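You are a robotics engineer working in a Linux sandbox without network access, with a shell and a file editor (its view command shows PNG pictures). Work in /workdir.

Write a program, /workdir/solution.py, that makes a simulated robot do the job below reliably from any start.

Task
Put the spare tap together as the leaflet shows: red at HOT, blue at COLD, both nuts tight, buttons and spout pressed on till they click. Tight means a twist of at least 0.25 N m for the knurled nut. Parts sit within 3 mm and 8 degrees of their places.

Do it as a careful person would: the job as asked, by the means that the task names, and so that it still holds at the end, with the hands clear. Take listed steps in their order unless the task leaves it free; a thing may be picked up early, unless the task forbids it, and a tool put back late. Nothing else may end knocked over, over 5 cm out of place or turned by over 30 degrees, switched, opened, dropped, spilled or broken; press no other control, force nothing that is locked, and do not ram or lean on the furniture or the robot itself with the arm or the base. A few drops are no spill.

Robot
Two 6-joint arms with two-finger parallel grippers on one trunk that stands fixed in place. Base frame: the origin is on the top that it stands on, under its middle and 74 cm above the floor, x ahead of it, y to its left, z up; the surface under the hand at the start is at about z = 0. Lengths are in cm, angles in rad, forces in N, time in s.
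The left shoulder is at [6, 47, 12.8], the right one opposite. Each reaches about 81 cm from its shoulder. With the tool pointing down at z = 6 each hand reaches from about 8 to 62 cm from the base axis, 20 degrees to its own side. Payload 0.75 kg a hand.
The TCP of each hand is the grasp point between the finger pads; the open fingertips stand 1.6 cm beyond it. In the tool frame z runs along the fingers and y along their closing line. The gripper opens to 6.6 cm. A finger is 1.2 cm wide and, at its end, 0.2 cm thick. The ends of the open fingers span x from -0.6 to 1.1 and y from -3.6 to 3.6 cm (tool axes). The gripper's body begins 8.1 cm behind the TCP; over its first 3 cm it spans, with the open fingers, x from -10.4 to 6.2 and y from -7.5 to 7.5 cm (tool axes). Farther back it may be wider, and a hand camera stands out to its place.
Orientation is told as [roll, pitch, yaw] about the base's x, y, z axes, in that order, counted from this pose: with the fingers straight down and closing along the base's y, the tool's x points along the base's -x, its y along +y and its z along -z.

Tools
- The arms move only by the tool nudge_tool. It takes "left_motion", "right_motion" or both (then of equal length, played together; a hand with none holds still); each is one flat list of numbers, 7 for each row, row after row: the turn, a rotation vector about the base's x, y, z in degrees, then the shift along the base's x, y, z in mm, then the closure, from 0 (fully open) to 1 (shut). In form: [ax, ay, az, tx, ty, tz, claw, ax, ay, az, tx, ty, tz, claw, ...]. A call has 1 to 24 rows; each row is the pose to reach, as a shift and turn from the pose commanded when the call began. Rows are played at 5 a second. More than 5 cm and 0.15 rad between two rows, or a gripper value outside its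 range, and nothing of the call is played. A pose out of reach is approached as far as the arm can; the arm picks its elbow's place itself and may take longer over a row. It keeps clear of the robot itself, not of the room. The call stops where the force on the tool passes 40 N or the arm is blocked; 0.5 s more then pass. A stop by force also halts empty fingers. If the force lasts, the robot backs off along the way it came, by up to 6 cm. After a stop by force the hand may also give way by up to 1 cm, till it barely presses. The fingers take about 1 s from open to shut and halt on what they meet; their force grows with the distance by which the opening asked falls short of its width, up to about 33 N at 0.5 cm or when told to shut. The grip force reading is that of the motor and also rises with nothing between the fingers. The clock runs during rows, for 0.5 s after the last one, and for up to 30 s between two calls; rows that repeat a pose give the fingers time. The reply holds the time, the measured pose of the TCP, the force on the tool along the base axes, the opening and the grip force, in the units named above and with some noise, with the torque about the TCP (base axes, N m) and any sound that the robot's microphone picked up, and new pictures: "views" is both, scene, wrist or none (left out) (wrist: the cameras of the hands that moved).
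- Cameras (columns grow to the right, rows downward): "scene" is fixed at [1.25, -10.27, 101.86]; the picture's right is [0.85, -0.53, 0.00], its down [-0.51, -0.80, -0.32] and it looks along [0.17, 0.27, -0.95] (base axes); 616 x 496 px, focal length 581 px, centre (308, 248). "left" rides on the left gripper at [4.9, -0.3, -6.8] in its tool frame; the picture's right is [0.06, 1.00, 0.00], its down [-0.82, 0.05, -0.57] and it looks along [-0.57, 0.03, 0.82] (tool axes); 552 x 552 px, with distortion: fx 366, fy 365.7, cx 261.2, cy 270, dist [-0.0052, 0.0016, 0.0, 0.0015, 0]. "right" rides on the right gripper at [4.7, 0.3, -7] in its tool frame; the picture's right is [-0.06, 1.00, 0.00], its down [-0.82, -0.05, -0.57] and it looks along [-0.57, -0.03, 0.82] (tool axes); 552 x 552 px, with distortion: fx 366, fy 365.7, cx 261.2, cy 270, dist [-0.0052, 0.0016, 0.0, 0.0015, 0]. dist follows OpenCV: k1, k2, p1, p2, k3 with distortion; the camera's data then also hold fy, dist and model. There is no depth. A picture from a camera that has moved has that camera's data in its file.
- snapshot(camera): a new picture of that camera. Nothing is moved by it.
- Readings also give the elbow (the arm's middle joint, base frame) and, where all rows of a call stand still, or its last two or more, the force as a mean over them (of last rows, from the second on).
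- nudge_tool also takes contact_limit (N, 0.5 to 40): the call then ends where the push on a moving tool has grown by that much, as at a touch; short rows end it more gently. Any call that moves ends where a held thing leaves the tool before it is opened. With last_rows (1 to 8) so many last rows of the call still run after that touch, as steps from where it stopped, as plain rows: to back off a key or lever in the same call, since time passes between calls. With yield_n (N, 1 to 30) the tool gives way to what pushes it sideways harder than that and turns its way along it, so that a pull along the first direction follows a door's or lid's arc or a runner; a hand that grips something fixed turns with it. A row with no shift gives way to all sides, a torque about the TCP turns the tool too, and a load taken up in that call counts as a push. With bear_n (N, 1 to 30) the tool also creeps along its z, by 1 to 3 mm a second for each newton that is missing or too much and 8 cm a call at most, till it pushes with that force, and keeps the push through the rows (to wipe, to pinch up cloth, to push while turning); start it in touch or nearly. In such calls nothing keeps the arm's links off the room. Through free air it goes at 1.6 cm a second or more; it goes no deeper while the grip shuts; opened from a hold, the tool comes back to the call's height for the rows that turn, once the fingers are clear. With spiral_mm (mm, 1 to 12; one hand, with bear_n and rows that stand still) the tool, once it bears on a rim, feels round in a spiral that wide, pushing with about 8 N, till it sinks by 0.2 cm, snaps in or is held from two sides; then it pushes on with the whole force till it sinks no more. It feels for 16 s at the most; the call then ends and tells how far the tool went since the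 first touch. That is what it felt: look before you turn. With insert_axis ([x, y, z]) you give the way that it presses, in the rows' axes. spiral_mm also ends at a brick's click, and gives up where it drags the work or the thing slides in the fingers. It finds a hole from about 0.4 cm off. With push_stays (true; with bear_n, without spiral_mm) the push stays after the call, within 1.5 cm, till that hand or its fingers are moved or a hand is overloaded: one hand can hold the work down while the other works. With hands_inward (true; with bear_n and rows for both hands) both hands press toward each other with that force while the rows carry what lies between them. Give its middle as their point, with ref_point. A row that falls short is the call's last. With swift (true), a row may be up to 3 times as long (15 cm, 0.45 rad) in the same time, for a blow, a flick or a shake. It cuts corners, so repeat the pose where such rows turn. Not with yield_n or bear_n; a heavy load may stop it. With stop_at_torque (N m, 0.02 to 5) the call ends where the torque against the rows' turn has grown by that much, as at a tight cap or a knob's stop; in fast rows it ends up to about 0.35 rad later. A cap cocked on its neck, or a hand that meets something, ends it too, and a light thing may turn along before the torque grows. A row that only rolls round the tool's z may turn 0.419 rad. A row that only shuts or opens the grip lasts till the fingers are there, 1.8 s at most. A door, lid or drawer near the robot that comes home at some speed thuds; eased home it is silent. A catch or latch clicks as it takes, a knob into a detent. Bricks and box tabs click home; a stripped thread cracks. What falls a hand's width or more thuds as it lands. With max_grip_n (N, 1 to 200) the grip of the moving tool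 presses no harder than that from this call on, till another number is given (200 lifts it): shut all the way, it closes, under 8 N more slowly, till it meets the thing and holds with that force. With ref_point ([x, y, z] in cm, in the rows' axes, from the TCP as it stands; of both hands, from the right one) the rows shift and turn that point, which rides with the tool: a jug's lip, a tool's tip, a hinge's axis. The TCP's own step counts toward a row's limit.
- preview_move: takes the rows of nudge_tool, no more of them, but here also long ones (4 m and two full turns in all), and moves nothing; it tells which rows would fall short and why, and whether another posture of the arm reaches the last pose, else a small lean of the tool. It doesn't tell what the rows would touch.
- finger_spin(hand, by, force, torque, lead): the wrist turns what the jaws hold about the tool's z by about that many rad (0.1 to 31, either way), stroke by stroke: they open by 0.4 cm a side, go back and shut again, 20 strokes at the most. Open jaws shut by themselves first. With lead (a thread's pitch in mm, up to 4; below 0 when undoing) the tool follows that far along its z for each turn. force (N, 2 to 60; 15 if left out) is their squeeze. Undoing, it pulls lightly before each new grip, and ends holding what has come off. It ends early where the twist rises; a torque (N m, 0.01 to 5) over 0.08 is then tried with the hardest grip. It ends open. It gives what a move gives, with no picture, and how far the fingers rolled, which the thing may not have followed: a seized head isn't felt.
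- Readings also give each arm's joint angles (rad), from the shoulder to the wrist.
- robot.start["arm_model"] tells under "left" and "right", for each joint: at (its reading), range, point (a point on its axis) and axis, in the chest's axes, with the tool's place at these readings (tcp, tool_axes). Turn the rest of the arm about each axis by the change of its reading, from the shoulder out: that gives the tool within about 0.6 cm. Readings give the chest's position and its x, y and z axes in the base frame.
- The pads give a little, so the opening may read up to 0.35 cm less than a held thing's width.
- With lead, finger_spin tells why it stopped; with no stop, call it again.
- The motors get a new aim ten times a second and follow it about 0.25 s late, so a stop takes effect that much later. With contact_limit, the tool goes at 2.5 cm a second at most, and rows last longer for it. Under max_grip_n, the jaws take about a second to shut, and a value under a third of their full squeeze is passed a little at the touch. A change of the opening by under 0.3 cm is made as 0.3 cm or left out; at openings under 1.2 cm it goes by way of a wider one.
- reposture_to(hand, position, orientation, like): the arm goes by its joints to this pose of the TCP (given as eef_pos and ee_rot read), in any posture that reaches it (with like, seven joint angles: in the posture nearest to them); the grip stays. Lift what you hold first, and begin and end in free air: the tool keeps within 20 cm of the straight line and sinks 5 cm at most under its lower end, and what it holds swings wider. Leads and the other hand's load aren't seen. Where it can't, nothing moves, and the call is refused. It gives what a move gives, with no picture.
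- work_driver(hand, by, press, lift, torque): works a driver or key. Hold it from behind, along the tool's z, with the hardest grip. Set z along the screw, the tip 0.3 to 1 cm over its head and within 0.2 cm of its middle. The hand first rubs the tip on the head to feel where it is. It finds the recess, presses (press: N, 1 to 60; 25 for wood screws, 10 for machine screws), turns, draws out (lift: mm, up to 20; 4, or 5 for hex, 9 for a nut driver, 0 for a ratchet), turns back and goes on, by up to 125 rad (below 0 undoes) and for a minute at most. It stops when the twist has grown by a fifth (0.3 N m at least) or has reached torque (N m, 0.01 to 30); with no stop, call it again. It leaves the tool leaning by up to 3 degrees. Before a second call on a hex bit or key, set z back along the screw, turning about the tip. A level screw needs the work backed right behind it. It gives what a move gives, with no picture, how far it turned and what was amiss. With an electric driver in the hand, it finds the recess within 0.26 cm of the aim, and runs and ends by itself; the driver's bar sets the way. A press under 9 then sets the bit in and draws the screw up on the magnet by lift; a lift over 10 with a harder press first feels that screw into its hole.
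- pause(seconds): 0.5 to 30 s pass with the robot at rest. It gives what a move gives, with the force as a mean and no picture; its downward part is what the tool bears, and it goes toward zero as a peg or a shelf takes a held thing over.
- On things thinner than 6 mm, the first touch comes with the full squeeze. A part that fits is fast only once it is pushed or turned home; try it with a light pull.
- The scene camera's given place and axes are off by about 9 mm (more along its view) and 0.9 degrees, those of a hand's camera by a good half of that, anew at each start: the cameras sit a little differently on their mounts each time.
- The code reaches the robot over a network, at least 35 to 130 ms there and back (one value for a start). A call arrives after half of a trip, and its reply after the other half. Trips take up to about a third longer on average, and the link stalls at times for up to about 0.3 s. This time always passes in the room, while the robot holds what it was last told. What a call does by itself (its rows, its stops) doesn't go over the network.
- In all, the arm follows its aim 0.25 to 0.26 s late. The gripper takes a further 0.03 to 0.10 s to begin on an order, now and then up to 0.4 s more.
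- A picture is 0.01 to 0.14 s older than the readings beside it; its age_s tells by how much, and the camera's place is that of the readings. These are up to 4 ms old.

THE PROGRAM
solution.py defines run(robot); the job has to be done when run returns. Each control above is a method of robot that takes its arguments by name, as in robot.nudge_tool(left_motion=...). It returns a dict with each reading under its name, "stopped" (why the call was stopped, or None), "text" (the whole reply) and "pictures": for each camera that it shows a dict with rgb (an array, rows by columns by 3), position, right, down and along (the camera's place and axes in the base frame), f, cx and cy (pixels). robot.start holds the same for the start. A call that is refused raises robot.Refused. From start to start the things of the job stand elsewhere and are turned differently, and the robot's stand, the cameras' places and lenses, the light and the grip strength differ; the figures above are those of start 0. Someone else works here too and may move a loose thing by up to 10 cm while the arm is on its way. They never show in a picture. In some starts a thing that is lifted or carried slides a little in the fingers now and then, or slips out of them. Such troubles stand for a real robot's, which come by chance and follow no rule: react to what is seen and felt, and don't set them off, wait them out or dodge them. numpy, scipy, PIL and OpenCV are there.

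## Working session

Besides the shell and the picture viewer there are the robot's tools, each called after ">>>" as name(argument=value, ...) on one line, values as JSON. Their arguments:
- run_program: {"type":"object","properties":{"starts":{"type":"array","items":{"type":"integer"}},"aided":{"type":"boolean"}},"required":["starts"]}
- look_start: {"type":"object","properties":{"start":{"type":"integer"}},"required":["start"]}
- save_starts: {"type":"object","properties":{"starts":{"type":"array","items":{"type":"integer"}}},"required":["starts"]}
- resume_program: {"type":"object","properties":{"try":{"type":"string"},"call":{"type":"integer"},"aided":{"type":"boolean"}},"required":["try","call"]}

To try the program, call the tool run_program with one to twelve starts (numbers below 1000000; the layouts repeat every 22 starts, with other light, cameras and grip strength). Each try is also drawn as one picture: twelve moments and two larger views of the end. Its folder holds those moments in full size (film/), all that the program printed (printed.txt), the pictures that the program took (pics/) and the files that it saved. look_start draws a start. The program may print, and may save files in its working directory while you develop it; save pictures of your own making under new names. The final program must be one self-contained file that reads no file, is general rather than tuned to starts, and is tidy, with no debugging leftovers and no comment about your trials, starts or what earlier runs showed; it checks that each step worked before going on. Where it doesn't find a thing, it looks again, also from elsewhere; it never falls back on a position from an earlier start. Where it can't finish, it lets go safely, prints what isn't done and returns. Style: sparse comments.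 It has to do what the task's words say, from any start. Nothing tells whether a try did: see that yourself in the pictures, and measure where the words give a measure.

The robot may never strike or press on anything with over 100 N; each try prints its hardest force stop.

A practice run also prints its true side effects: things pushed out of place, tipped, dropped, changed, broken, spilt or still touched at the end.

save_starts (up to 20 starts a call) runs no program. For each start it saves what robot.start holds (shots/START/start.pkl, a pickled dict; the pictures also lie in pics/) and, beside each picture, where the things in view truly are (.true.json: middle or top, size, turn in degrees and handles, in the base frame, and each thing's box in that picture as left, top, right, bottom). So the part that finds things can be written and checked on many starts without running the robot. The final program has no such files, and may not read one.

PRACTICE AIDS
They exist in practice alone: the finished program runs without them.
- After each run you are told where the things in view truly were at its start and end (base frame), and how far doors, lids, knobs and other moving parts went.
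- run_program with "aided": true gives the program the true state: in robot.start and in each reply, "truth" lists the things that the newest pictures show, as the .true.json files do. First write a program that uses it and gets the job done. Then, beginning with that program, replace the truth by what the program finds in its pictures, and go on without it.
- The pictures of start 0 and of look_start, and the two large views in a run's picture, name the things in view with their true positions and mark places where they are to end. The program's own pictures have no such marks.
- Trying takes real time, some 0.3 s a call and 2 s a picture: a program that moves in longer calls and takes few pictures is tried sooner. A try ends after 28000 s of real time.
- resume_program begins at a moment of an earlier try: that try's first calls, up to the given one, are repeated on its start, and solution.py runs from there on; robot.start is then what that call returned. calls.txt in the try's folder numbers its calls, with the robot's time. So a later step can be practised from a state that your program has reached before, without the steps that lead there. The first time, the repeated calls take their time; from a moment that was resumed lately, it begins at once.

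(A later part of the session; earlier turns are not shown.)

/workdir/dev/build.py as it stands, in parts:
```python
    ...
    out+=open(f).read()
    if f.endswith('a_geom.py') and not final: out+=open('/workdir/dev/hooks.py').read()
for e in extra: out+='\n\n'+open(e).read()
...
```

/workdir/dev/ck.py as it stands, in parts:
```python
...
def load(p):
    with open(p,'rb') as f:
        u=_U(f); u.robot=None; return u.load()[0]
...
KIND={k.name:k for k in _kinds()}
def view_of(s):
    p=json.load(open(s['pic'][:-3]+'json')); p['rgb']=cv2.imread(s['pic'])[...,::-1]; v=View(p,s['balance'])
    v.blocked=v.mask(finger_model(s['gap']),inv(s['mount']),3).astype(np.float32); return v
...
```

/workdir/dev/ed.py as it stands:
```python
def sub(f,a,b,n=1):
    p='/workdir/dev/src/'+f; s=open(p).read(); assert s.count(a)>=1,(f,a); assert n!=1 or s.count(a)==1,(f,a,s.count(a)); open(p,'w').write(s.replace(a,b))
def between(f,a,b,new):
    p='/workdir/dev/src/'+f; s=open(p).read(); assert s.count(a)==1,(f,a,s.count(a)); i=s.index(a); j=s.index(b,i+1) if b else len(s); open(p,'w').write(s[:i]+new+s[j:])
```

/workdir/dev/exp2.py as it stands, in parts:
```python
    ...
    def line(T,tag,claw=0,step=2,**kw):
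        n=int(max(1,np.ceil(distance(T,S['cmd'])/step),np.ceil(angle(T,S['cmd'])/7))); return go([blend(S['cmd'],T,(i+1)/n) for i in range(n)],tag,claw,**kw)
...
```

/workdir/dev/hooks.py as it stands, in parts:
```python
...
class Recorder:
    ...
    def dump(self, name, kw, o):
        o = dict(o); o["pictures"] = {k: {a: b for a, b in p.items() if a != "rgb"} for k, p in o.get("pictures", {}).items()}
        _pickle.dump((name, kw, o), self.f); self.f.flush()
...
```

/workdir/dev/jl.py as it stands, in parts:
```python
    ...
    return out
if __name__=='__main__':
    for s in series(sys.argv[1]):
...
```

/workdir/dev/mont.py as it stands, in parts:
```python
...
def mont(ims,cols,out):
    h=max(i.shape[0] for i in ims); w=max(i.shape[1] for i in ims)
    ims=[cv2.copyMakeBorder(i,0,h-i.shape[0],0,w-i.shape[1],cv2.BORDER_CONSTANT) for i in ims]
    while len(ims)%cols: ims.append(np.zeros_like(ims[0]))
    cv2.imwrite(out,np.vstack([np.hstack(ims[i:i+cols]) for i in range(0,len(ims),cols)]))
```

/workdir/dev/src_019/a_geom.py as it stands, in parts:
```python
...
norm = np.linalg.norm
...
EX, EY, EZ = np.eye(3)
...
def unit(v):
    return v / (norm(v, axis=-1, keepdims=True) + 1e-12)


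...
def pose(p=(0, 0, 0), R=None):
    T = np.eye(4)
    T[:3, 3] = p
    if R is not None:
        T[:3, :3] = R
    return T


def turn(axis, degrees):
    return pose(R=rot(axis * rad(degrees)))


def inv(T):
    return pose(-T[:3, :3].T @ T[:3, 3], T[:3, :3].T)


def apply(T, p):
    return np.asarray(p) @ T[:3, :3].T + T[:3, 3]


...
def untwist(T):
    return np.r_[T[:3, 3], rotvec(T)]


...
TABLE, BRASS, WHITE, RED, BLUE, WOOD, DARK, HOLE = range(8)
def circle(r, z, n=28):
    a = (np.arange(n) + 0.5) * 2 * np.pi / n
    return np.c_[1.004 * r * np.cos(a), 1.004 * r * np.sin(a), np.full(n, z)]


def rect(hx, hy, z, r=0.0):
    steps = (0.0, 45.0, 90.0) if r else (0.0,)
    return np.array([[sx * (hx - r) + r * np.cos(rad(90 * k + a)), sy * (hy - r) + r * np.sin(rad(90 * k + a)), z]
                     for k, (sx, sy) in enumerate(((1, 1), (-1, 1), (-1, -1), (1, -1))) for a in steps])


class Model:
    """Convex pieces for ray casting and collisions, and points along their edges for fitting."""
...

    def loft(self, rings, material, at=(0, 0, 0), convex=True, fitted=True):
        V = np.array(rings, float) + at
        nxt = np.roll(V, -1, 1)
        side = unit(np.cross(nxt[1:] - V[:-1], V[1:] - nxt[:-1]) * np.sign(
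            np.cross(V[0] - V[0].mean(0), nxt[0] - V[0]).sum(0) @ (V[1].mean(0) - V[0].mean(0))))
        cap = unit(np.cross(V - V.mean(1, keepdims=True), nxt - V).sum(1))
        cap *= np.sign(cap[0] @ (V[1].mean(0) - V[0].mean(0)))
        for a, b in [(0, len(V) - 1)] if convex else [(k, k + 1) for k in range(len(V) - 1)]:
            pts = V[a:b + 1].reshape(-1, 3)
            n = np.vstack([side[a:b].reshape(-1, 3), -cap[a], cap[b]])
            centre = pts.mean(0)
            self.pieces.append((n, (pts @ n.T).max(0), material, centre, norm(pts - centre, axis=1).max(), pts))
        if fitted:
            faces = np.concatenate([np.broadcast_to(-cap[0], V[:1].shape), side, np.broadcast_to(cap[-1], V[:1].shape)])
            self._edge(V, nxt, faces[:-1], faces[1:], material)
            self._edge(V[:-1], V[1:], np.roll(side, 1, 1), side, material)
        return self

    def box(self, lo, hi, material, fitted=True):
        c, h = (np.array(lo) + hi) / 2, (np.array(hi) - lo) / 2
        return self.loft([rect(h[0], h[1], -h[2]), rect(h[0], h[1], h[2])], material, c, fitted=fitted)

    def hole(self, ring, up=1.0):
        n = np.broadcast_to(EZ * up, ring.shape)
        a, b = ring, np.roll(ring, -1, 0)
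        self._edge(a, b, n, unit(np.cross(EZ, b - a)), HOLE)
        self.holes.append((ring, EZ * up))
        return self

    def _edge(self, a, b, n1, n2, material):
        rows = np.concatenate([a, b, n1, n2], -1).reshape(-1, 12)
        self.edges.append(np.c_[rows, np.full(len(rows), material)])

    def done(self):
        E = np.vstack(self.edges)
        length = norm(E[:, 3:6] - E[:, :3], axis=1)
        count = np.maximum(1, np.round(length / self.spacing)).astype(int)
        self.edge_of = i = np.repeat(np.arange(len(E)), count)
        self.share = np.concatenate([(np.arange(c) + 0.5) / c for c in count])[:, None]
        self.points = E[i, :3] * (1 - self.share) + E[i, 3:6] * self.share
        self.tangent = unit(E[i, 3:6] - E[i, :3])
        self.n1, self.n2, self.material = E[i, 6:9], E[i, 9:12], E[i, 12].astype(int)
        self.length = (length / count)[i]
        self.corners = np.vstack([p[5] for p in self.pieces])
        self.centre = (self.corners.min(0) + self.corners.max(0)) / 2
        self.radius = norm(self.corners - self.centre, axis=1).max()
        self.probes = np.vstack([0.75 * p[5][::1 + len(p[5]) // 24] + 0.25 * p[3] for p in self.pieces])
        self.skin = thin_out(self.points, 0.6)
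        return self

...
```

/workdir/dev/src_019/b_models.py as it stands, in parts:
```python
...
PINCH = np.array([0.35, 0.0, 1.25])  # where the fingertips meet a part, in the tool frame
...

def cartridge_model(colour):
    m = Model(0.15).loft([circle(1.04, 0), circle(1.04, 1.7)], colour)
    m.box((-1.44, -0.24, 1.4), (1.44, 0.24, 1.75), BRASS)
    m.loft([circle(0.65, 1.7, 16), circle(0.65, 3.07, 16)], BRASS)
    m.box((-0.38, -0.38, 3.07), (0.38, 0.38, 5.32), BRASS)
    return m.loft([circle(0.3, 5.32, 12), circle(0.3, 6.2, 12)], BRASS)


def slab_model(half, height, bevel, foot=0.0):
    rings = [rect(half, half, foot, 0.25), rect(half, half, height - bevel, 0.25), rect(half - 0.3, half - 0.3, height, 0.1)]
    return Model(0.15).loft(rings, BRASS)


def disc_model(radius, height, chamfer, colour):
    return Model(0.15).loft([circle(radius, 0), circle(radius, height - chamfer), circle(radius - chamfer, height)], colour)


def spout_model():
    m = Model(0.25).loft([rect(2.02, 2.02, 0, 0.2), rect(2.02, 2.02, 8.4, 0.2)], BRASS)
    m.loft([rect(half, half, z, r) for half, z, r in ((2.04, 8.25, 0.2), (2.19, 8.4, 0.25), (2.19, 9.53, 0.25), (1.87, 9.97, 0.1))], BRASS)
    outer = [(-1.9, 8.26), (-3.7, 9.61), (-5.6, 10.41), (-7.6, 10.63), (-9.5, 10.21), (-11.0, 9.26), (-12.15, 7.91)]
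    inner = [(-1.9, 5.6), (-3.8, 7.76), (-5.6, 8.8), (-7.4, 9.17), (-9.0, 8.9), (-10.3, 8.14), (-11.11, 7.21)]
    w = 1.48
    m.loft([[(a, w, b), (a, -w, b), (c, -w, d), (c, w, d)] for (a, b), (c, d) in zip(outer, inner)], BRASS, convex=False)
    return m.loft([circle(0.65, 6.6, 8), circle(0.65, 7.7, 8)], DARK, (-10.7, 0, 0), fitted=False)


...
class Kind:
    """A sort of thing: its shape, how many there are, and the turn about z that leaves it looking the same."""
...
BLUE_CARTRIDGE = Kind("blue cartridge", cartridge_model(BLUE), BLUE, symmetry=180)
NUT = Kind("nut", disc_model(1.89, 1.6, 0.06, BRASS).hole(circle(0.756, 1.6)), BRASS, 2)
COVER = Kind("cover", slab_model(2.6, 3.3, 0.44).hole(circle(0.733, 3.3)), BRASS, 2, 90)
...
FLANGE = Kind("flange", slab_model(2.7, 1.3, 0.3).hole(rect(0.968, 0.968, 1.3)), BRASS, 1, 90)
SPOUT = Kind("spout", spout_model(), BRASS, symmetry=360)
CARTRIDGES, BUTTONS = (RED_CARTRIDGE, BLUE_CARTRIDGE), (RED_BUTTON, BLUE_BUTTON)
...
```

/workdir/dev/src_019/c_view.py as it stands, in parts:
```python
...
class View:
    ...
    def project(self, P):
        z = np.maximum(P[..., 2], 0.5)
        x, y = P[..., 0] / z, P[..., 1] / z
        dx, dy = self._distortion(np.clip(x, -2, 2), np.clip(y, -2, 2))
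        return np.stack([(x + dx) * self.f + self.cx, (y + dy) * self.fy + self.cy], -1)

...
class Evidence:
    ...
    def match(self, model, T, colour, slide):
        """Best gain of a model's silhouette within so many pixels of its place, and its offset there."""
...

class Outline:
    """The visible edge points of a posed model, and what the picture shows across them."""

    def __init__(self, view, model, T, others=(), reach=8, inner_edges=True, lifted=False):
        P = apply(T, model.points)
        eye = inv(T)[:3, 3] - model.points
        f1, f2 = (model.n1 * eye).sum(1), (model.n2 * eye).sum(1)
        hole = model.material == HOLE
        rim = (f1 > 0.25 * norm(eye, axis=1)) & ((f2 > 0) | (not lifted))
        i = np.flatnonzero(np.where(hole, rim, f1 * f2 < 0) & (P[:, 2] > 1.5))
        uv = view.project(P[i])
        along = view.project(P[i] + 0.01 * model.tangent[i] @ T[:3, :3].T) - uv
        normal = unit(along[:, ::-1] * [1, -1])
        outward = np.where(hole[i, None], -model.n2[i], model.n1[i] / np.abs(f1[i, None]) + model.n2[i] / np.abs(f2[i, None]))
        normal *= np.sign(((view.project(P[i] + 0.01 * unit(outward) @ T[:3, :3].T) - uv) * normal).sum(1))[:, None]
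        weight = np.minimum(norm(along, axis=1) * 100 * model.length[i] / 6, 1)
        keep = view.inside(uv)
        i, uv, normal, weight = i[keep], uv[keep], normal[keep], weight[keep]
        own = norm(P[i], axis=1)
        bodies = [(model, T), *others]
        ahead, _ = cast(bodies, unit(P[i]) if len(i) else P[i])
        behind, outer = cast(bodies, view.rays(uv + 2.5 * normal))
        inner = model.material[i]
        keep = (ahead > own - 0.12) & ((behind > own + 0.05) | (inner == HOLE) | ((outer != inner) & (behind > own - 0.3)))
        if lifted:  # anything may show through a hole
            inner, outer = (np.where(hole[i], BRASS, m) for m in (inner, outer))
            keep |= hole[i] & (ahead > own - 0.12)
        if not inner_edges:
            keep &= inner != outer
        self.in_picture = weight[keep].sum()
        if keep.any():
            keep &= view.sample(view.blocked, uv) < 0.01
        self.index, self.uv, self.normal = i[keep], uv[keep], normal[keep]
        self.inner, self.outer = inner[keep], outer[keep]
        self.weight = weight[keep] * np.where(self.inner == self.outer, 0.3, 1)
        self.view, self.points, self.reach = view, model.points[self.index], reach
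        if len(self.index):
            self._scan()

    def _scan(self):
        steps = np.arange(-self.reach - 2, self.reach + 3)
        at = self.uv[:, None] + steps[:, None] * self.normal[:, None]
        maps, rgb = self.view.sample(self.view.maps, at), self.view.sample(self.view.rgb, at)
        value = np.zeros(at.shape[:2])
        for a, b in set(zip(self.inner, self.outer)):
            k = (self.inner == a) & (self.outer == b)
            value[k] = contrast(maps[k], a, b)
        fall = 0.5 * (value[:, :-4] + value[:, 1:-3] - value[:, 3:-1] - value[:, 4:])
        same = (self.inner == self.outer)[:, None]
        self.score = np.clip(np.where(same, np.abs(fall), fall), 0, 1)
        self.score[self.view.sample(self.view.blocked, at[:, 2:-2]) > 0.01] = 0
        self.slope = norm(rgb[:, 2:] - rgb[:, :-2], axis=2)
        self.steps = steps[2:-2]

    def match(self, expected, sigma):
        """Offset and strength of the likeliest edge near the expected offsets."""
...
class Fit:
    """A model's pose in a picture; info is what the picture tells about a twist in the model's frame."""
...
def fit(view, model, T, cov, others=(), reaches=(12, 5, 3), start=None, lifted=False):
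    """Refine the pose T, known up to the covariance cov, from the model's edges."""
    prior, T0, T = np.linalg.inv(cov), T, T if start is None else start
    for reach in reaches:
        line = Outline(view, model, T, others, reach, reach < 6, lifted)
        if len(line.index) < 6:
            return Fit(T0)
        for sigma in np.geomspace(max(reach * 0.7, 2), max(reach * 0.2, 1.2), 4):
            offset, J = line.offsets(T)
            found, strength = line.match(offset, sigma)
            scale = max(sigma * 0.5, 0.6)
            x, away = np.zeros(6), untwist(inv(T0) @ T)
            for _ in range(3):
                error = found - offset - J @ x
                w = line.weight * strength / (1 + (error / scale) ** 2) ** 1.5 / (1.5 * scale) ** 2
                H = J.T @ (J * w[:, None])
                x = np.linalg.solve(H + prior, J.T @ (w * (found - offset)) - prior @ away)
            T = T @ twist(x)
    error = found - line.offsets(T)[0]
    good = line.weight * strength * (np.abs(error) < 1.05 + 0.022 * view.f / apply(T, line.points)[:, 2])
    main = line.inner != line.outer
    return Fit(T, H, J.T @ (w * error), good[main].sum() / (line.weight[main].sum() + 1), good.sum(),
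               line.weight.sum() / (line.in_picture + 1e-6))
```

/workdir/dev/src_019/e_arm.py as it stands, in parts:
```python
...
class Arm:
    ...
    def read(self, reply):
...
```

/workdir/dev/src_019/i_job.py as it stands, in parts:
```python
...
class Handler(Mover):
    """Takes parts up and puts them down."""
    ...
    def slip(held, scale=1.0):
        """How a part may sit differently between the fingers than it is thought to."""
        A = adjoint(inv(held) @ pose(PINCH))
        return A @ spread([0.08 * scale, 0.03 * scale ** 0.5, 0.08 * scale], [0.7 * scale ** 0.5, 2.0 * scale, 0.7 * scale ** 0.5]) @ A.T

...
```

View /workdir/pics/m1.png

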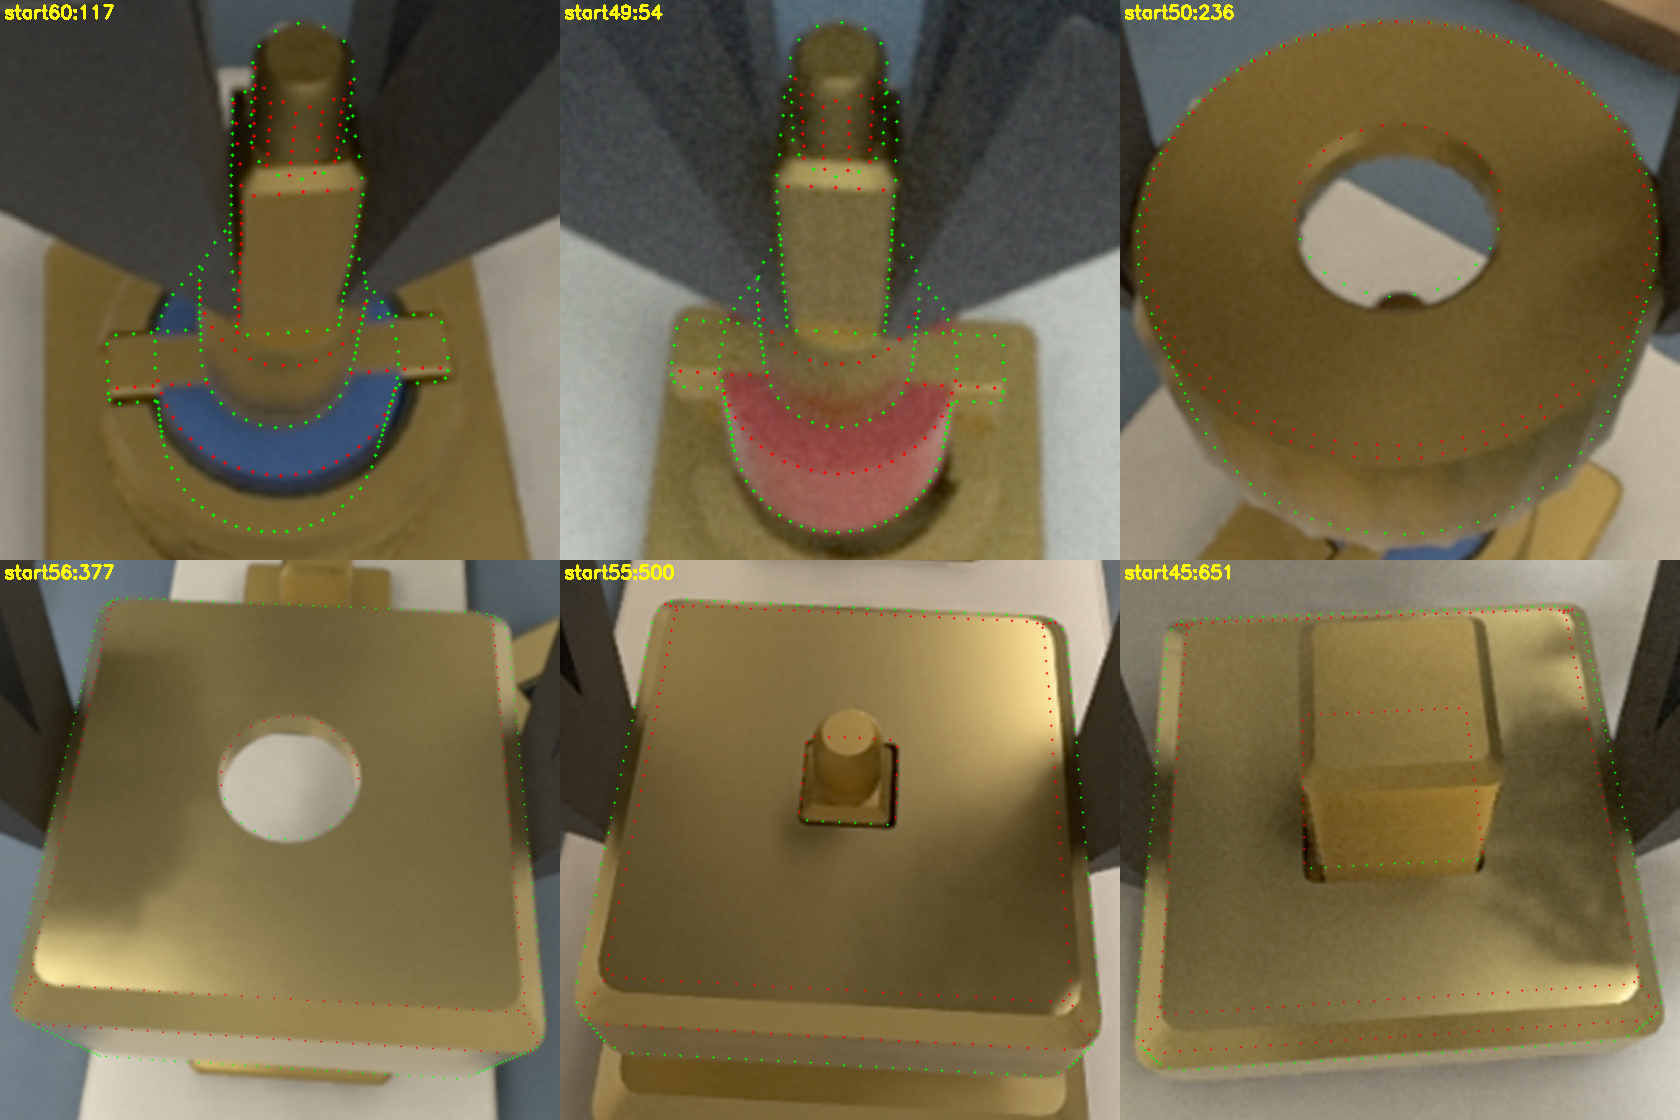

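```bash
cd /workdir; nproc; free -g | head -2; cat dev/build.py dev/ed.py; cat > /tmp/e1.py <<'E'
exec(open('/workdir/dev/ed.py').read())
sub('c_view.py','''        i = np.flatnonzero(np.where(hole, rim, f1 * f2 < 0) & (P[:, 2] > 1.5))
''','''        close = lifted and norm(apply(T, model.centre)) < CLOSE
        crease = close & model.sharp & (np.minimum(f1, f2) > 0.15 * norm(eye, axis=1))
        i = np.flatnonzero(np.where(hole, rim, (f1 * f2 < 0) | crease) & (P[:, 2] > 1.5))
''')
sub('c_view.py','''        if lifted:  # anything may show through a hole
            inner, outer = (np.where(hole[i], BRASS, m) for m in (inner, outer))
            keep |= hole[i] & (ahead > own - 0.12)
        if not inner_edges:
''','''        if lifted:  # anything may show through a hole
            inner, outer = np.where(hole[i], BRASS, inner), np.where(hole[i], BRASS, np.where(crease[i], inner, outer))
            keep |= (hole | crease)[i] & (ahead > own - 0.12)
        if not (inner_edges or close):
''')
sub('c_view.py','''        self.weight = weight[keep] * np.where(self.inner == self.outer, 0.3, 1)
''','''        self.close, self.main = close, close | (self.inner != self.outer)
        self.weight = weight[keep] * np.where(self.main, 1, 0.3)
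''')
sub('c_view.py','''        fall = 0.5 * (value[:, :-4] + value[:, 1:-3] - value[:, 3:-1] - value[:, 4:])
        same = (self.inner == self.outer)[:, None]
        self.score = np.clip(np.where(same, np.abs(fall), fall), 0, 1)
''','''        same = (self.inner == self.outer)[:, None]
        self.score = np.clip(np.where(same, np.abs(fall(value)), fall(value)), 0, 1)
        if self.close:  # from near by, brass mirrors all that is around it, so any change of shade may be its edge
            shade = np.minimum(norm(fall(maps) * TUNE[:3], axis=2), TUNE[3])
            self.score = np.where((self.inner == BRASS)[:, None] & ~np.isin(self.outer, (RED, BLUE))[:, None] | same, np.maximum(shade, self.score * ~same), self.score)
''')
sub('c_view.py','''class Outline:''','''CLOSE, TUNE = 16, np.array([1.5, 1.5, 3.0, 0.6])


def fall(value):
    return 0.5 * (value[:, :-4] + value[:, 1:-3] - value[:, 3:-1] - value[:, 4:])


class Outline:''')
sub('c_view.py','''    main = line.inner != line.outer
    return Fit(T, H, J.T @ (w * error), good[main].sum() / (line.weight[main].sum() + 1), good.sum(),''','''    return Fit(T, H, J.T @ (w * error), good[line.main].sum() / (line.weight[line.main].sum() + 1), good.sum(),''')
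sub('a_geom.py','''        self.length = (length / count)[i]
''','''        self.length = (length / count)[i]
        self.sharp = (self.n1 * self.n2).sum(1) < np.where(np.abs(self.tangent[:, 2]) < 0.1, 0.9, 0.3)
''')
E
python /tmp/e1.py; python dev/build.py
cat > dev/hq.py <<'E'
# consistency of the best-of-many fit of held parts
import os; os.environ['OMP_NUM_THREADS']=os.environ['OPENBLAS_NUM_THREADS']='1'
exec(open('/workdir/dev/ck.py').read())
cv2.setNumThreads(1); np.set_printoptions(precision=1,suppress=True,linewidth=200)
import multiprocessing as mp, collections
H=pickle.load(open('/workdir/dev/hset.pkl','rb'))
names=sys.argv[1].split(','); exec(sys.argv[2] if len(sys.argv)>2 else '')
G=collections.defaultdict(list)
for s in H:
    if s['kind'].endswith(tuple(names)) and s['run'].startswith('019'): G[s['run'],s['pick']].append(s)
def one(key):
    out=[]; seq=G[key][:4]; L0=seq[0]['mount']@seq[0]['T']
    for s in seq:
        v=view_of(s); k=KIND[s['kind']]; others=[(KIND[t[0]].model,t[1]) for t in s['things'] if t[3]!='Arm']; fits=[]
        for sw,dx,dz in itertools.product((0,-12,12),(0,-.4,.4),(0,.6,-.6)):
            L=pose(PINCH+(dx,0,dz))@turn(EY,sw)@pose(-PINCH)@L0
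            f=fit(v,k.model,inv(s['mount'])@L,Handler.slip(L,6),others,(18,9,4),lifted=True); fits.append(f)
        b=max(fits,key=lambda f:f.quality*f.amount); Lb=s['mount']@b.T
        dev=lambda f: np.abs(apply(s['mount']@f.T,k.model.corners)-apply(Lb,k.model.corners))[:,[0,2]].max()
        riv=max([f.quality*f.amount for f in fits if dev(f)>.25]+[0])
        out.append((s['call'],s['low'],Lb,b.quality,riv/(b.quality*b.amount+1e-9),np.mean([dev(f)<.1 for f in fits]),b.T))
    return key,seq[0]['kind'],out
with mp.Pool(int(os.environ.get('NP',4))) as p: R=p.map(one,list(G),1)
pickle.dump(R,open('/workdir/dev/hq.pkl','wb'))
S=collections.defaultdict(list)
for key,kind,out in R:
    c=apply(out[0][2],KIND[kind].model.centre)
    for a,b in zip(out,out[1:]):
        d=untwist(pose(-c)@b[2]@inv(a[2])@pose(c))*[10,10,10,57,57,57]; bad=abs(d[0])>1 or abs(d[2])>2 or abs(d[4])>3
        S[kind.split()[-1]].append([*np.abs(d[[0,2,4]]),b[3],b[4],b[5],bad])
        if bad and os.environ.get('V'): print(key,kind,a[0],b[0],'low' if b[1] else '',d,'q %.2f %.2f riv %.2f %.2f'%(a[3],b[3],a[4],b[4]))
for k,v in S.items():
    v=np.array(v); print(k,len(v),'median dx,dz,sw',np.median(v[:,:3],0).round(2).tolist(),'p90',np.percentile(v[:,:3],90,axis=0),'q %.2f/%.2f riv %.2f/%.2f basin %.2f bad %d'%(np.median(v[:,3]),np.percentile(v[:,3],5),np.median(v[:,4]),np.percentile(v[:,4],95),v[:,5].mean(),v[:,6].sum()))
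E
time python dev/hq.py cartridge,nut,cover,handle,flange,button,spout 'M.CLOSE=0'
```

```text
2
               total        used        free      shared  buff/cache   available
Mem:               3           0           3           0           0           3
import glob,sys,re
final='final' in sys.argv; extra=[a for a in sys.argv[1:] if a.endswith('.py')]
out=''
for f in sorted(glob.glob('/workdir/dev/src/*.py')):
    out+=open(f).read()
    if f.endswith('a_geom.py') and not final: out+=open('/workdir/dev/hooks.py').read()
for e in extra: out+='\n\n'+open(e).read()
if final: out=''.join(l for l in out.splitlines(True) if not l.rstrip().endswith('#D'))
compile(out,'solution.py','exec'); open('/workdir/solution.py','w').write(out); print(len(out.splitlines()),'lines')
def sub(f,a,b,n=1):
    p='/workdir/dev/src/'+f; s=open(p).read(); assert s.count(a)>=1,(f,a); assert n!=1 or s.count(a)==1,(f,a,s.count(a)); open(p,'w').write(s.replace(a,b))
def between(f,a,b,new):
    p='/workdir/dev/src/'+f; s=open(p).read(); assert s.count(a)==1,(f,a,s.count(a)); i=s.index(a); j=s.index(b,i+1) if b else len(s); open(p,'w').write(s[:i]+new+s[j:])
2090 lines
cartridge 59 median dx,dz,sw [0.39, 0.81, 0.72] p90 [1.4 4.3 5. ] q 0.84/0.68 riv 0.71/0.98 basin 0.36 bad 19
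nut 49 median dx,dz,sw [1.14, 0.94, 5.17] p90 [ 2.9  2.4 10.7] q 0.91/0.68 riv 0.93/0.99 basin 0.33 bad 36
cover 51 median dx,dz,sw [0.08, 0.14, 0.33] p90 [3.8 4.1 1.4] q 0.78/0.57 riv 0.50/0.97 basin 0.58 bad 12
handle 49 median dx,dz,sw [0.05, 0.07, 0.32] p90 [0.6 1.8 7.2] q 0.92/0.81 riv 0.62/0.86 basin 0.61 bad 10
button 48 median dx,dz,sw [0.26, 0.34, 3.96] p90 [ 1.1  1.8 10. ] q 0.95/0.91 riv 0.94/1.00 basin 0.30 bad 27
flange 24 median dx,dz,sw [0.09, 0.56, 2.5] p90 [2.3 1.4 4.5] q 0.82/0.72 riv 0.77/0.93 basin 0.49 bad 12
spout 42 median dx,dz,sw [0.48, 0.54, 1.29] p90 [3.7 3.6 7.5] q 0.82/0.66 riv 0.51/0.97 basin 0.53 bad 20
real	1m35.055s
user	3m4.287s
sys	0m1.506s
```

```bash
cd /workdir; export NP=2; time python dev/hq.py cartridge,nut,cover,handle,flange,button,spout
```

```text
cartridge 59 median dx,dz,sw [0.29, 0.58, 0.44] p90 [1.9 4.5 5.7] q 0.79/0.65 riv 0.82/0.99 basin 0.10 bad 16
nut 49 median dx,dz,sw [0.39, 0.2, 4.7] p90 [0.9 0.7 7.7] q 0.84/0.76 riv 0.80/0.98 basin 0.26 bad 29
cover 51 median dx,dz,sw [0.04, 0.07, 0.25] p90 [0.1 0.3 1. ] q 0.92/0.86 riv 0.49/0.58 basin 0.24 bad 1
handle 49 median dx,dz,sw [0.15, 0.5, 0.61] p90 [ 2.6  3.9 10. ] q 0.71/0.67 riv 0.89/0.98 basin 0.10 bad 21
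button 48 median dx,dz,sw [0.22, 0.53, 0.65] p90 [1.1 1.9 9.4] q 0.79/0.75 riv 0.71/0.97 basin 0.29 bad 10
flange 24 median dx,dz,sw [0.02, 0.06, 0.16] p90 [0.1 0.2 1.8] q 0.92/0.85 riv 0.55/0.69 basin 0.26 bad 2
spout 42 median dx,dz,sw [0.42, 0.88, 0.81] p90 [2.8 3.2 5.3] q 0.67/0.44 riv 0.82/0.97 basin 0.15 bad 19
real	1m42.360s
user	3m18.702s
sys	0m1.295s
```

```bash
cd /workdir; cat > dev/hc2.py <<'E'
exec(open('/workdir/dev/ck.py').read())
H=pickle.load(open('/workdir/dev/hset.pkl','rb'))
def crop(s,T,m,dots=True,size=560):
    v=view_of(s)
    im=np.ascontiguousarray((255*(np.clip(cv2.imread(s['pic']),0,255)/255.)**.7).astype('uint8')); Z=4
    im=cv2.resize(im,None,fx=Z,fy=Z,interpolation=cv2.INTER_CUBIC)
    o=Outline(v,m,T,[(KIND[t[0]].model,t[1]) for t in s['things'] if t[3]!='Arm'],3,True,True)
    if len(o.index) and dots:
        f,st=o.match(np.zeros(len(o.index)),1.2)
        for p,a,b in zip((o.uv+.5)*Z-.5,f,st): cv2.circle(im,(int(round(p[0])),int(round(p[1]))),2,(0,255,0) if abs(a)<1.5 and b>.5 else (0,0,255),-1)
    uv=np.clip(v.project(apply(T,m.corners)),0,551); lo,hi=uv.min(0),uv.max(0); c=((lo+hi)/2*Z).astype(int); h=int(max(hi-lo)*Z/2)+20
    im=cv2.copyMakeBorder(im,1400,1400,1400,1400,cv2.BORDER_CONSTANT)[c[1]+1400-h:c[1]+1400+h,c[0]+1400-h:c[0]+1400+h]
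    im=cv2.resize(im,(size,size),interpolation=cv2.INTER_AREA)[::-1,::-1].copy(); cv2.putText(im,'%s:%d'%(s['run'][-7:],s['call']),(4,18),0,.6,(0,255,255),2); return im
if __name__=='__main__':
    rng=np.random.default_rng(int(sys.argv[1])); ims=[]
    for name in sys.argv[2:]:
        c=[s for s in H if (s['kind'].endswith(name) and not s['low']) or s['run'][-2:]+':%d'%s['call']==name and s['run'].startswith('019')]; s=c[rng.integers(len(c))]; m=KIND[s['kind']].model
        L=s['mount']@s['T']; f=fit(view_of(s),m,s['T'],Handler.slip(L,1),[(KIND[t[0]].model,t[1]) for t in s['things'] if t[3]!='Arm'],(5,3),lifted=True); print(name,f.quality,f.amount)
        ims.append(crop(s,f.T,m))
    mont(ims,3,'/workdir/pics/m1.png')
E
python dev/hc2.py 1 handle handle button nut spout spout
```

```text
handle 0.4477180008137071 75.64143407312378
handle 0.7141002628592021 128.63022691098402
button 0.7813239878737689 40.62884736943598
nut 0.5633171861061047 83.40223206400589
spout 0.6637067706994287 101.42908381664571
spout 0.6520486697360992 77.06799083678942
```

View /workdir/pics/m1.png

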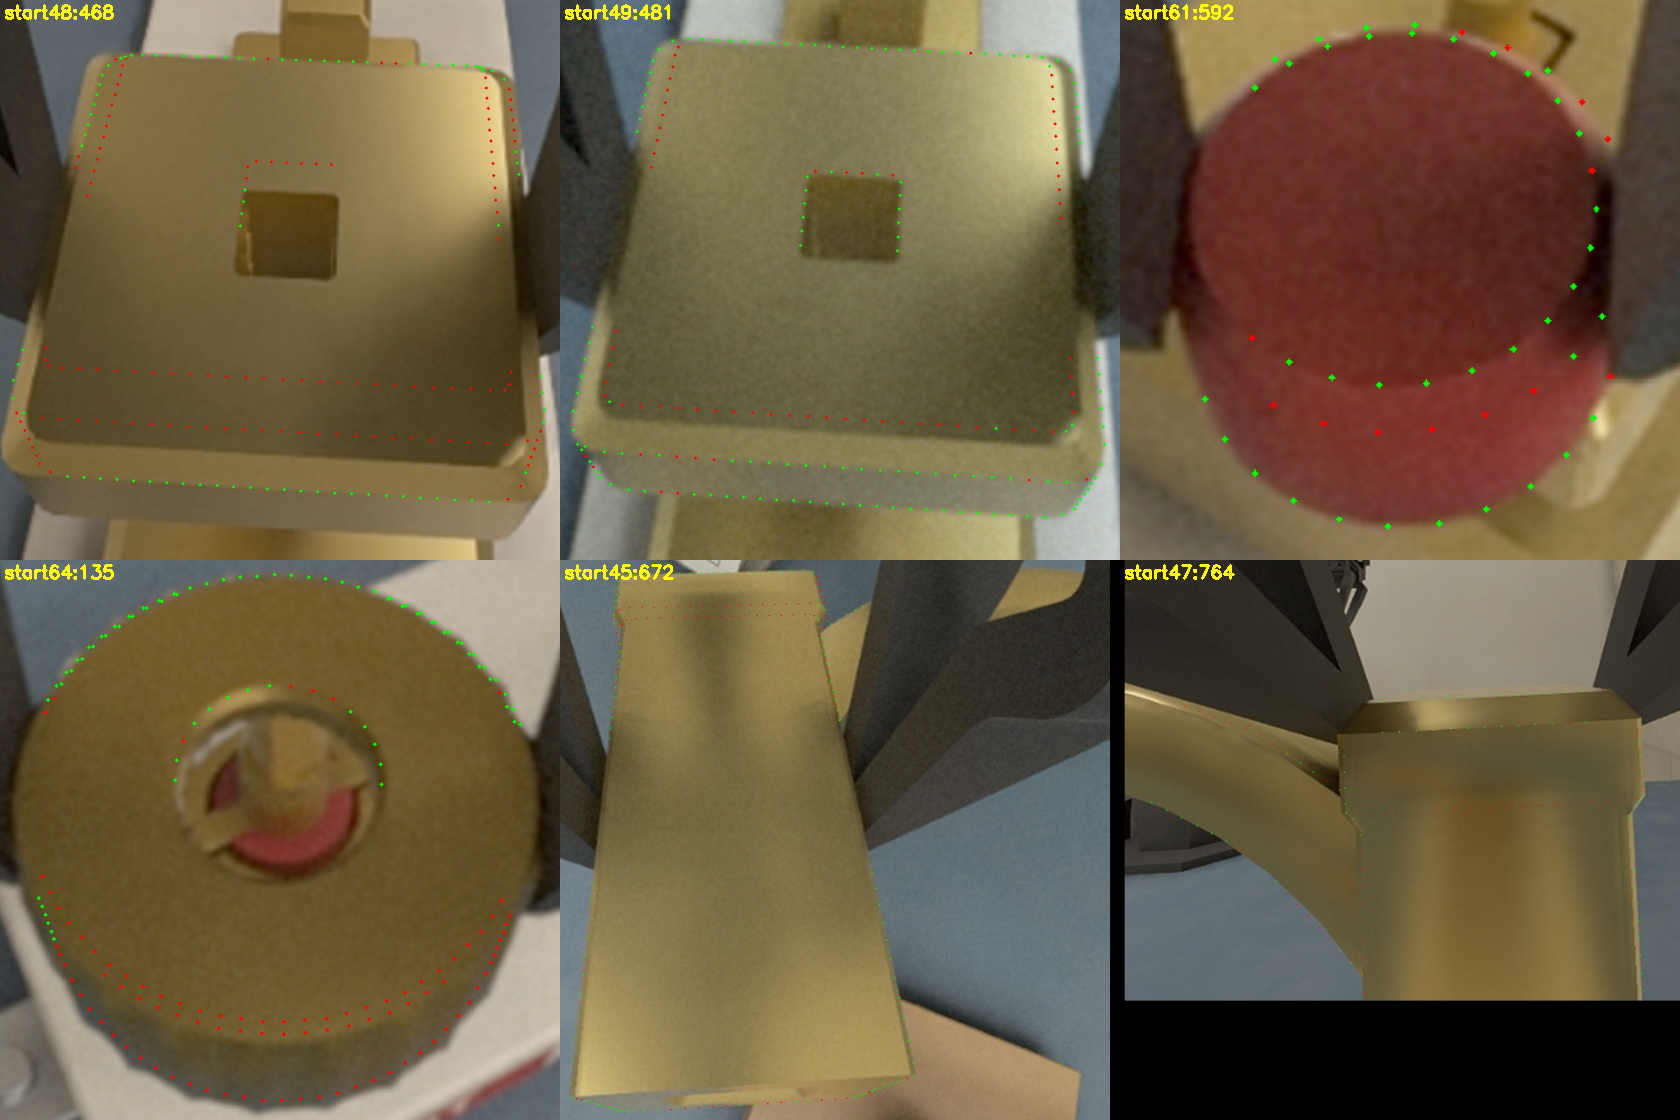

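```bash
cd /workdir; cat > /tmp/e2.py <<'E'
exec(open('/workdir/dev/ed.py').read())
sub('a_geom.py','def loft(self, rings, material, at=(0, 0, 0), convex=True, fitted=True):','def loft(self, rings, material, at=(0, 0, 0), convex=True, fitted=True, creases=()):\n        """Add a solid through these rings of points. The rings named as creases show as lines from near by."""')
sub('a_geom.py','''            self._edge(V, nxt, faces[:-1], faces[1:], material)
            self._edge(V[:-1], V[1:], np.roll(side, 1, 1), side, material)
''','''            for k in range(len(V)):
                self._edge(V[k], nxt[k], faces[k], faces[k + 1], material, k in creases)
            self._edge(V[:-1], V[1:], np.roll(side, 1, 1), side, material, False)
''')
sub('a_geom.py','''material, c, fitted=fitted)''','''material, c, fitted=fitted, creases=(1,))''')
sub('a_geom.py','unit(np.cross(EZ, b - a)), HOLE)','unit(np.cross(EZ, b - a)), HOLE, False)')
sub('a_geom.py','''    def _edge(self, a, b, n1, n2, material):''','''    def _edge(self, a, b, n1, n2, material, sharp):''')
sub('a_geom.py','np.c_[rows, np.full(len(rows), material)]','np.c_[rows, np.tile((material, sharp), (len(rows), 1))]')
sub('a_geom.py','''        self.length = (length / count)[i]
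        self.sharp = (self.n1 * self.n2).sum(1) < np.where(np.abs(self.tangent[:, 2]) < 0.1, 0.9, 0.3)
''','''        self.length, self.sharp = (length / count)[i], E[i, 13] > 0
''')
sub('c_view.py','''        rim = (f1 > 0.25 * norm(eye, axis=1)) & ((f2 > 0) | (not lifted))
        close = lifted and norm(apply(T, model.centre)) < CLOSE
''','''        close = lifted and norm(apply(T, model.centre)) < CLOSE
        rim = (f1 > 0.25 * norm(eye, axis=1)) & ((f2 > 0) | close | (not lifted))
''')
E
python /tmp/e2.py; python dev/build.py
cat > dev/hcal.py <<'E'
import os; os.environ['OMP_NUM_THREADS']=os.environ['OPENBLAS_NUM_THREADS']='1'
exec(open('/workdir/dev/ck.py').read())
cv2.setNumThreads(1); np.set_printoptions(precision=3,suppress=True,linewidth=200)
H=pickle.load(open('/workdir/dev/hset.pkl','rb'))
def slab(half,height,bevel,inset,foot,r,r2): return Model(0.15).loft([rect(half,half,foot,r),rect(half,half,height-bevel,r),rect(half-inset,half-inset,height,r2)],BRASS,creases=(1,2))
def cart(col,rb,hb,lx,ly,l0,l1,rc,hc,s,hs,rs,h,c1,c2):
    m=Model(0.15).loft([circle(rb,0),circle(rb,hb)],col,creases=(1,)); m.box((-lx,-ly,l0),(lx,ly,l1),BRASS); m.loft([circle(rc,1.7,16),circle(rc,hc,16)],BRASS)
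    m.box((-s,-s,hc),(s,s,hs),BRASS); return m.loft([circle(rs,hs,12),circle(rs,h-c1,12),circle(rs-c2,h,12)],BRASS,creases=(2,))
D={'handle':([.3,.2,.7,.25,.2,.433],lambda p,k: slab(2.2,2.1,*p[:5]).hole(rect(p[5],p[5],2.1))),
   'cover':([.44,.3,.0,.25,.1,.733],lambda p,k: slab(2.6,3.3,*p[:5]).hole(circle(p[5],3.3))),
   'flange':([.3,.3,.0,.25,.1,.968],lambda p,k: slab(2.7,1.3,*p[:5]).hole(rect(p[5],p[5],1.3))),
   'button':([.14,.12,0.],lambda p,k: Model(.15).loft([circle(.99,p[2]),circle(.99,1.17-p[0]),circle(.99-p[1],1.17)],k.colour,creases=(2,))),
   'nut':([1.92,.15,.756,0.],lambda p,k: Model(.15).loft([circle(p[0],p[3]),circle(p[0],1.6-p[1]),circle(1.87,1.6)],BRASS,creases=(2,)).hole(circle(p[2],1.6))),
   'cartridge':([1.7,1.44,.24,1.4,1.75,.65,3.07,.38,5.32,.3,6.2,.15,.06],lambda p,k: cart(k.colour,1.04,*p))}
name=sys.argv[1]; p,make=D[name]; p=np.array(p,float); rng=np.random.default_rng(0)
c=[s for s in H if s['kind'].endswith(name) and s['run'][:3]!='017' and not s['low']]; c=[c[i] for i in rng.permutation(len(c))[:26]]
data=[[view_of(s),KIND[s['kind']],s['T'],Handler.slip(s['mount']@s['T'],1.5),[(KIND[t[0]].model,t[1]) for t in s['things'] if t[3]!='Arm'],s['T']] for s in c]
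def score(p,keep=False):
    ms={k:make(p,k).done() for k in {d[1] for d in data}}; out=[]
    for d in data:
        v,k,T,cov,o,T1=d; f=fit(v,ms[k],T,cov,o,(4,3) if keep else (3,),T1,True)
        l=Outline(v,ms[k],f.T,o,3,True,True); e,st=l.match(np.zeros(len(l.index)),1.2); out.append((l.weight*st*np.exp(-e*e/2/1.2**2)).sum()/l.weight.sum())
        if keep: d[5]=f.T
    return np.mean(np.sort(out)[5:])
for step in (.06,.04,.03,.015,.015):
    best=score(p,True); best=score(p)
    for i in range(len(p)):
        for sg in (1,-1):
            moved=False
            while True:
                q=p.copy(); q[i]+=sg*step; s=score(q)
                if s>best+.001: best,p,moved=s,q,True
                else: break
            if moved: break
    print(name,step,'%.3f'%best,p,flush=True)
E
(for n in handle nut cover; do python dev/hcal.py $n | sed -n '1p;$p'; done) & (for n in cartridge button flange; do python dev/hcal.py $n | sed -n '1p;$p'; done); wait
```

```text
2091 lines
handle 0.06 0.889 [0.18  0.2   0.7   0.25  0.2   0.433]
handle 0.015 0.914 [0.205 0.2   0.675 0.25  0.215 0.448]
nut 0.06 0.741 [1.98  0.21  0.816 0.12 ]
nut 0.015 0.799 [1.94  0.21  0.801 0.095]
cartridge 0.06 0.793 [1.7  1.44 0.24 1.1  1.75 0.65 3.07 0.38 5.26 0.3  6.26 0.15 0.06]
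cartridge 0.015 0.813 [1.7   1.44  0.24  1.085 1.71  0.65  3.07  0.38  5.3   0.315 6.26  0.17  0.1  ]
button 0.06 0.925 [0.26 0.12 0.  ]
button 0.015 0.929 [0.26 0.12 0.  ]
cover 0.06 0.905 [0.38  0.3   0.    0.25  0.22  0.733]
cover 0.015 0.938 [0.405 0.3   0.    0.25  0.22  0.758]
flange 0.06 0.877 [ 0.3    0.3   -0.06   0.25   0.22   0.968]
flange 0.015 0.891 [ 0.315  0.3   -0.075  0.235  0.22   0.968]
```

```bash
cd /workdir; cat > /tmp/e3.py <<'E'
exec(open('/workdir/dev/ed.py').read())
between('b_models.py','def cartridge_model','def spout_model','''def cartridge_model(colour):
    m = Model(0.15).loft([circle(1.04, 0), circle(1.04, 1.7)], colour, creases=(1,))
    m.box((-1.44, -0.24, 1.1), (1.44, 0.24, 1.72), BRASS)
    m.loft([circle(0.65, 1.7, 16), circle(0.65, 3.07, 16)], BRASS)
    m.box((-0.38, -0.38, 3.07), (0.38, 0.38, 5.3), BRASS)
    return m.loft([circle(0.31, 5.3, 12), circle(0.31, 6.08, 12), circle(0.21, 6.25, 12)], BRASS, creases=(2,))


def slab_model(half, height, bevel, inset, foot=0.0):
    rings = [rect(half, half, foot, 0.25), rect(half, half, height - bevel, 0.25), rect(half - inset, half - inset, height, 0.22)]
    return Model(0.15).loft(rings, BRASS, creases=(1, 2))


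def disc_model(colour, *profile):
    return Model(0.15).loft([circle(radius, z) for radius, z in profile], colour, creases=(len(profile) - 1,))


''')
between('b_models.py','NUT = Kind','SPOUT = Kind','''NUT = Kind("nut", disc_model(BRASS, (1.86, 0), (1.94, 0.1), (1.94, 1.39), (1.87, 1.6)).hole(circle(0.8, 1.6)), BRASS, 2)
COVER = Kind("cover", slab_model(2.6, 3.3, 0.4, 0.3).hole(circle(0.755, 3.3)), BRASS, 2, 90)
HANDLE = Kind("handle", slab_model(2.2, 2.1, 0.2, 0.2, 0.68).hole(rect(0.445, 0.445, 2.1))
              .loft([circle(1.2, 0, 12), circle(1.2, 0.68, 12)], BRASS, fitted=False), BRASS, 2, 90)
RED_BUTTON = Kind("red button", disc_model(RED, (0.99, 0), (0.99, 0.91), (0.87, 1.17)), RED)
BLUE_BUTTON = Kind("blue button", disc_model(BLUE, (0.99, 0), (0.99, 0.91), (0.87, 1.17)), BLUE)
FLANGE = Kind("flange", slab_model(2.7, 1.3, 0.31, 0.3).hole(rect(0.968, 0.968, 1.3)), BRASS, 1, 90)
''')
sub('b_models.py','''m = Model(0.25).loft([rect(2.02, 2.02, 0, 0.2), rect(2.02, 2.02, 8.4, 0.2)], BRASS)
    m.loft([rect(half, half, z, r) for half, z, r in ((2.04, 8.25, 0.2), (2.19, 8.4, 0.25), (2.19, 9.53, 0.25), (1.87, 9.97, 0.1))], BRASS)''',
'''m = Model(0.25).loft([rect(2.02, 2.02, 0, 0.2), rect(2.02, 2.02, 8.4, 0.2)], BRASS, creases=(0,))
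    cap = [(2.04, 8.25, 0.2), (2.19, 8.4, 0.25), (2.19, 9.53, 0.25), (1.87, 9.97, 0.1)]
    m.loft([rect(half, half, z, r) for half, z, r in cap], BRASS, creases=(2, 3))''')
E
python /tmp/e3.py; python dev/build.py; NP=2 V=1 python dev/hq.py cartridge,nut,cover,handle,flange,button,spout | grep -v "nut [0-9]* [0-9]\|019_" ; python - <<'E'
E
```

```text
2092 lines
cartridge 59 median dx,dz,sw [0.32, 0.64, 0.38] p90 [1.  2.6 1.2] q 0.86/0.72 riv 0.74/0.94 basin 0.13 bad 10
nut 49 median dx,dz,sw [0.1, 0.13, 0.55] p90 [0.4 0.3 1.6] q 0.89/0.82 riv 0.66/0.83 basin 0.36 bad 4
cover 51 median dx,dz,sw [0.03, 0.03, 0.1] p90 [0.1 0.2 1.2] q 0.94/0.89 riv 0.43/0.50 basin 0.25 bad 1
handle 49 median dx,dz,sw [0.02, 0.04, 0.07] p90 [0.1 0.1 0.4] q 0.93/0.85 riv 0.60/0.71 basin 0.26 bad 2
button 48 median dx,dz,sw [0.13, 0.23, 0.38] p90 [0.6 1.5 2.3] q 0.93/0.86 riv 0.68/0.97 basin 0.49 bad 6
flange 24 median dx,dz,sw [0.02, 0.06, 0.12] p90 [0.1 0.2 1.7] q 0.93/0.86 riv 0.50/0.70 basin 0.29 bad 2
spout 42 median dx,dz,sw [0.45, 0.51, 0.59] p90 [2.7 3.5 5.2] q 0.80/0.48 riv 0.77/0.95 basin 0.20 bad 17
```

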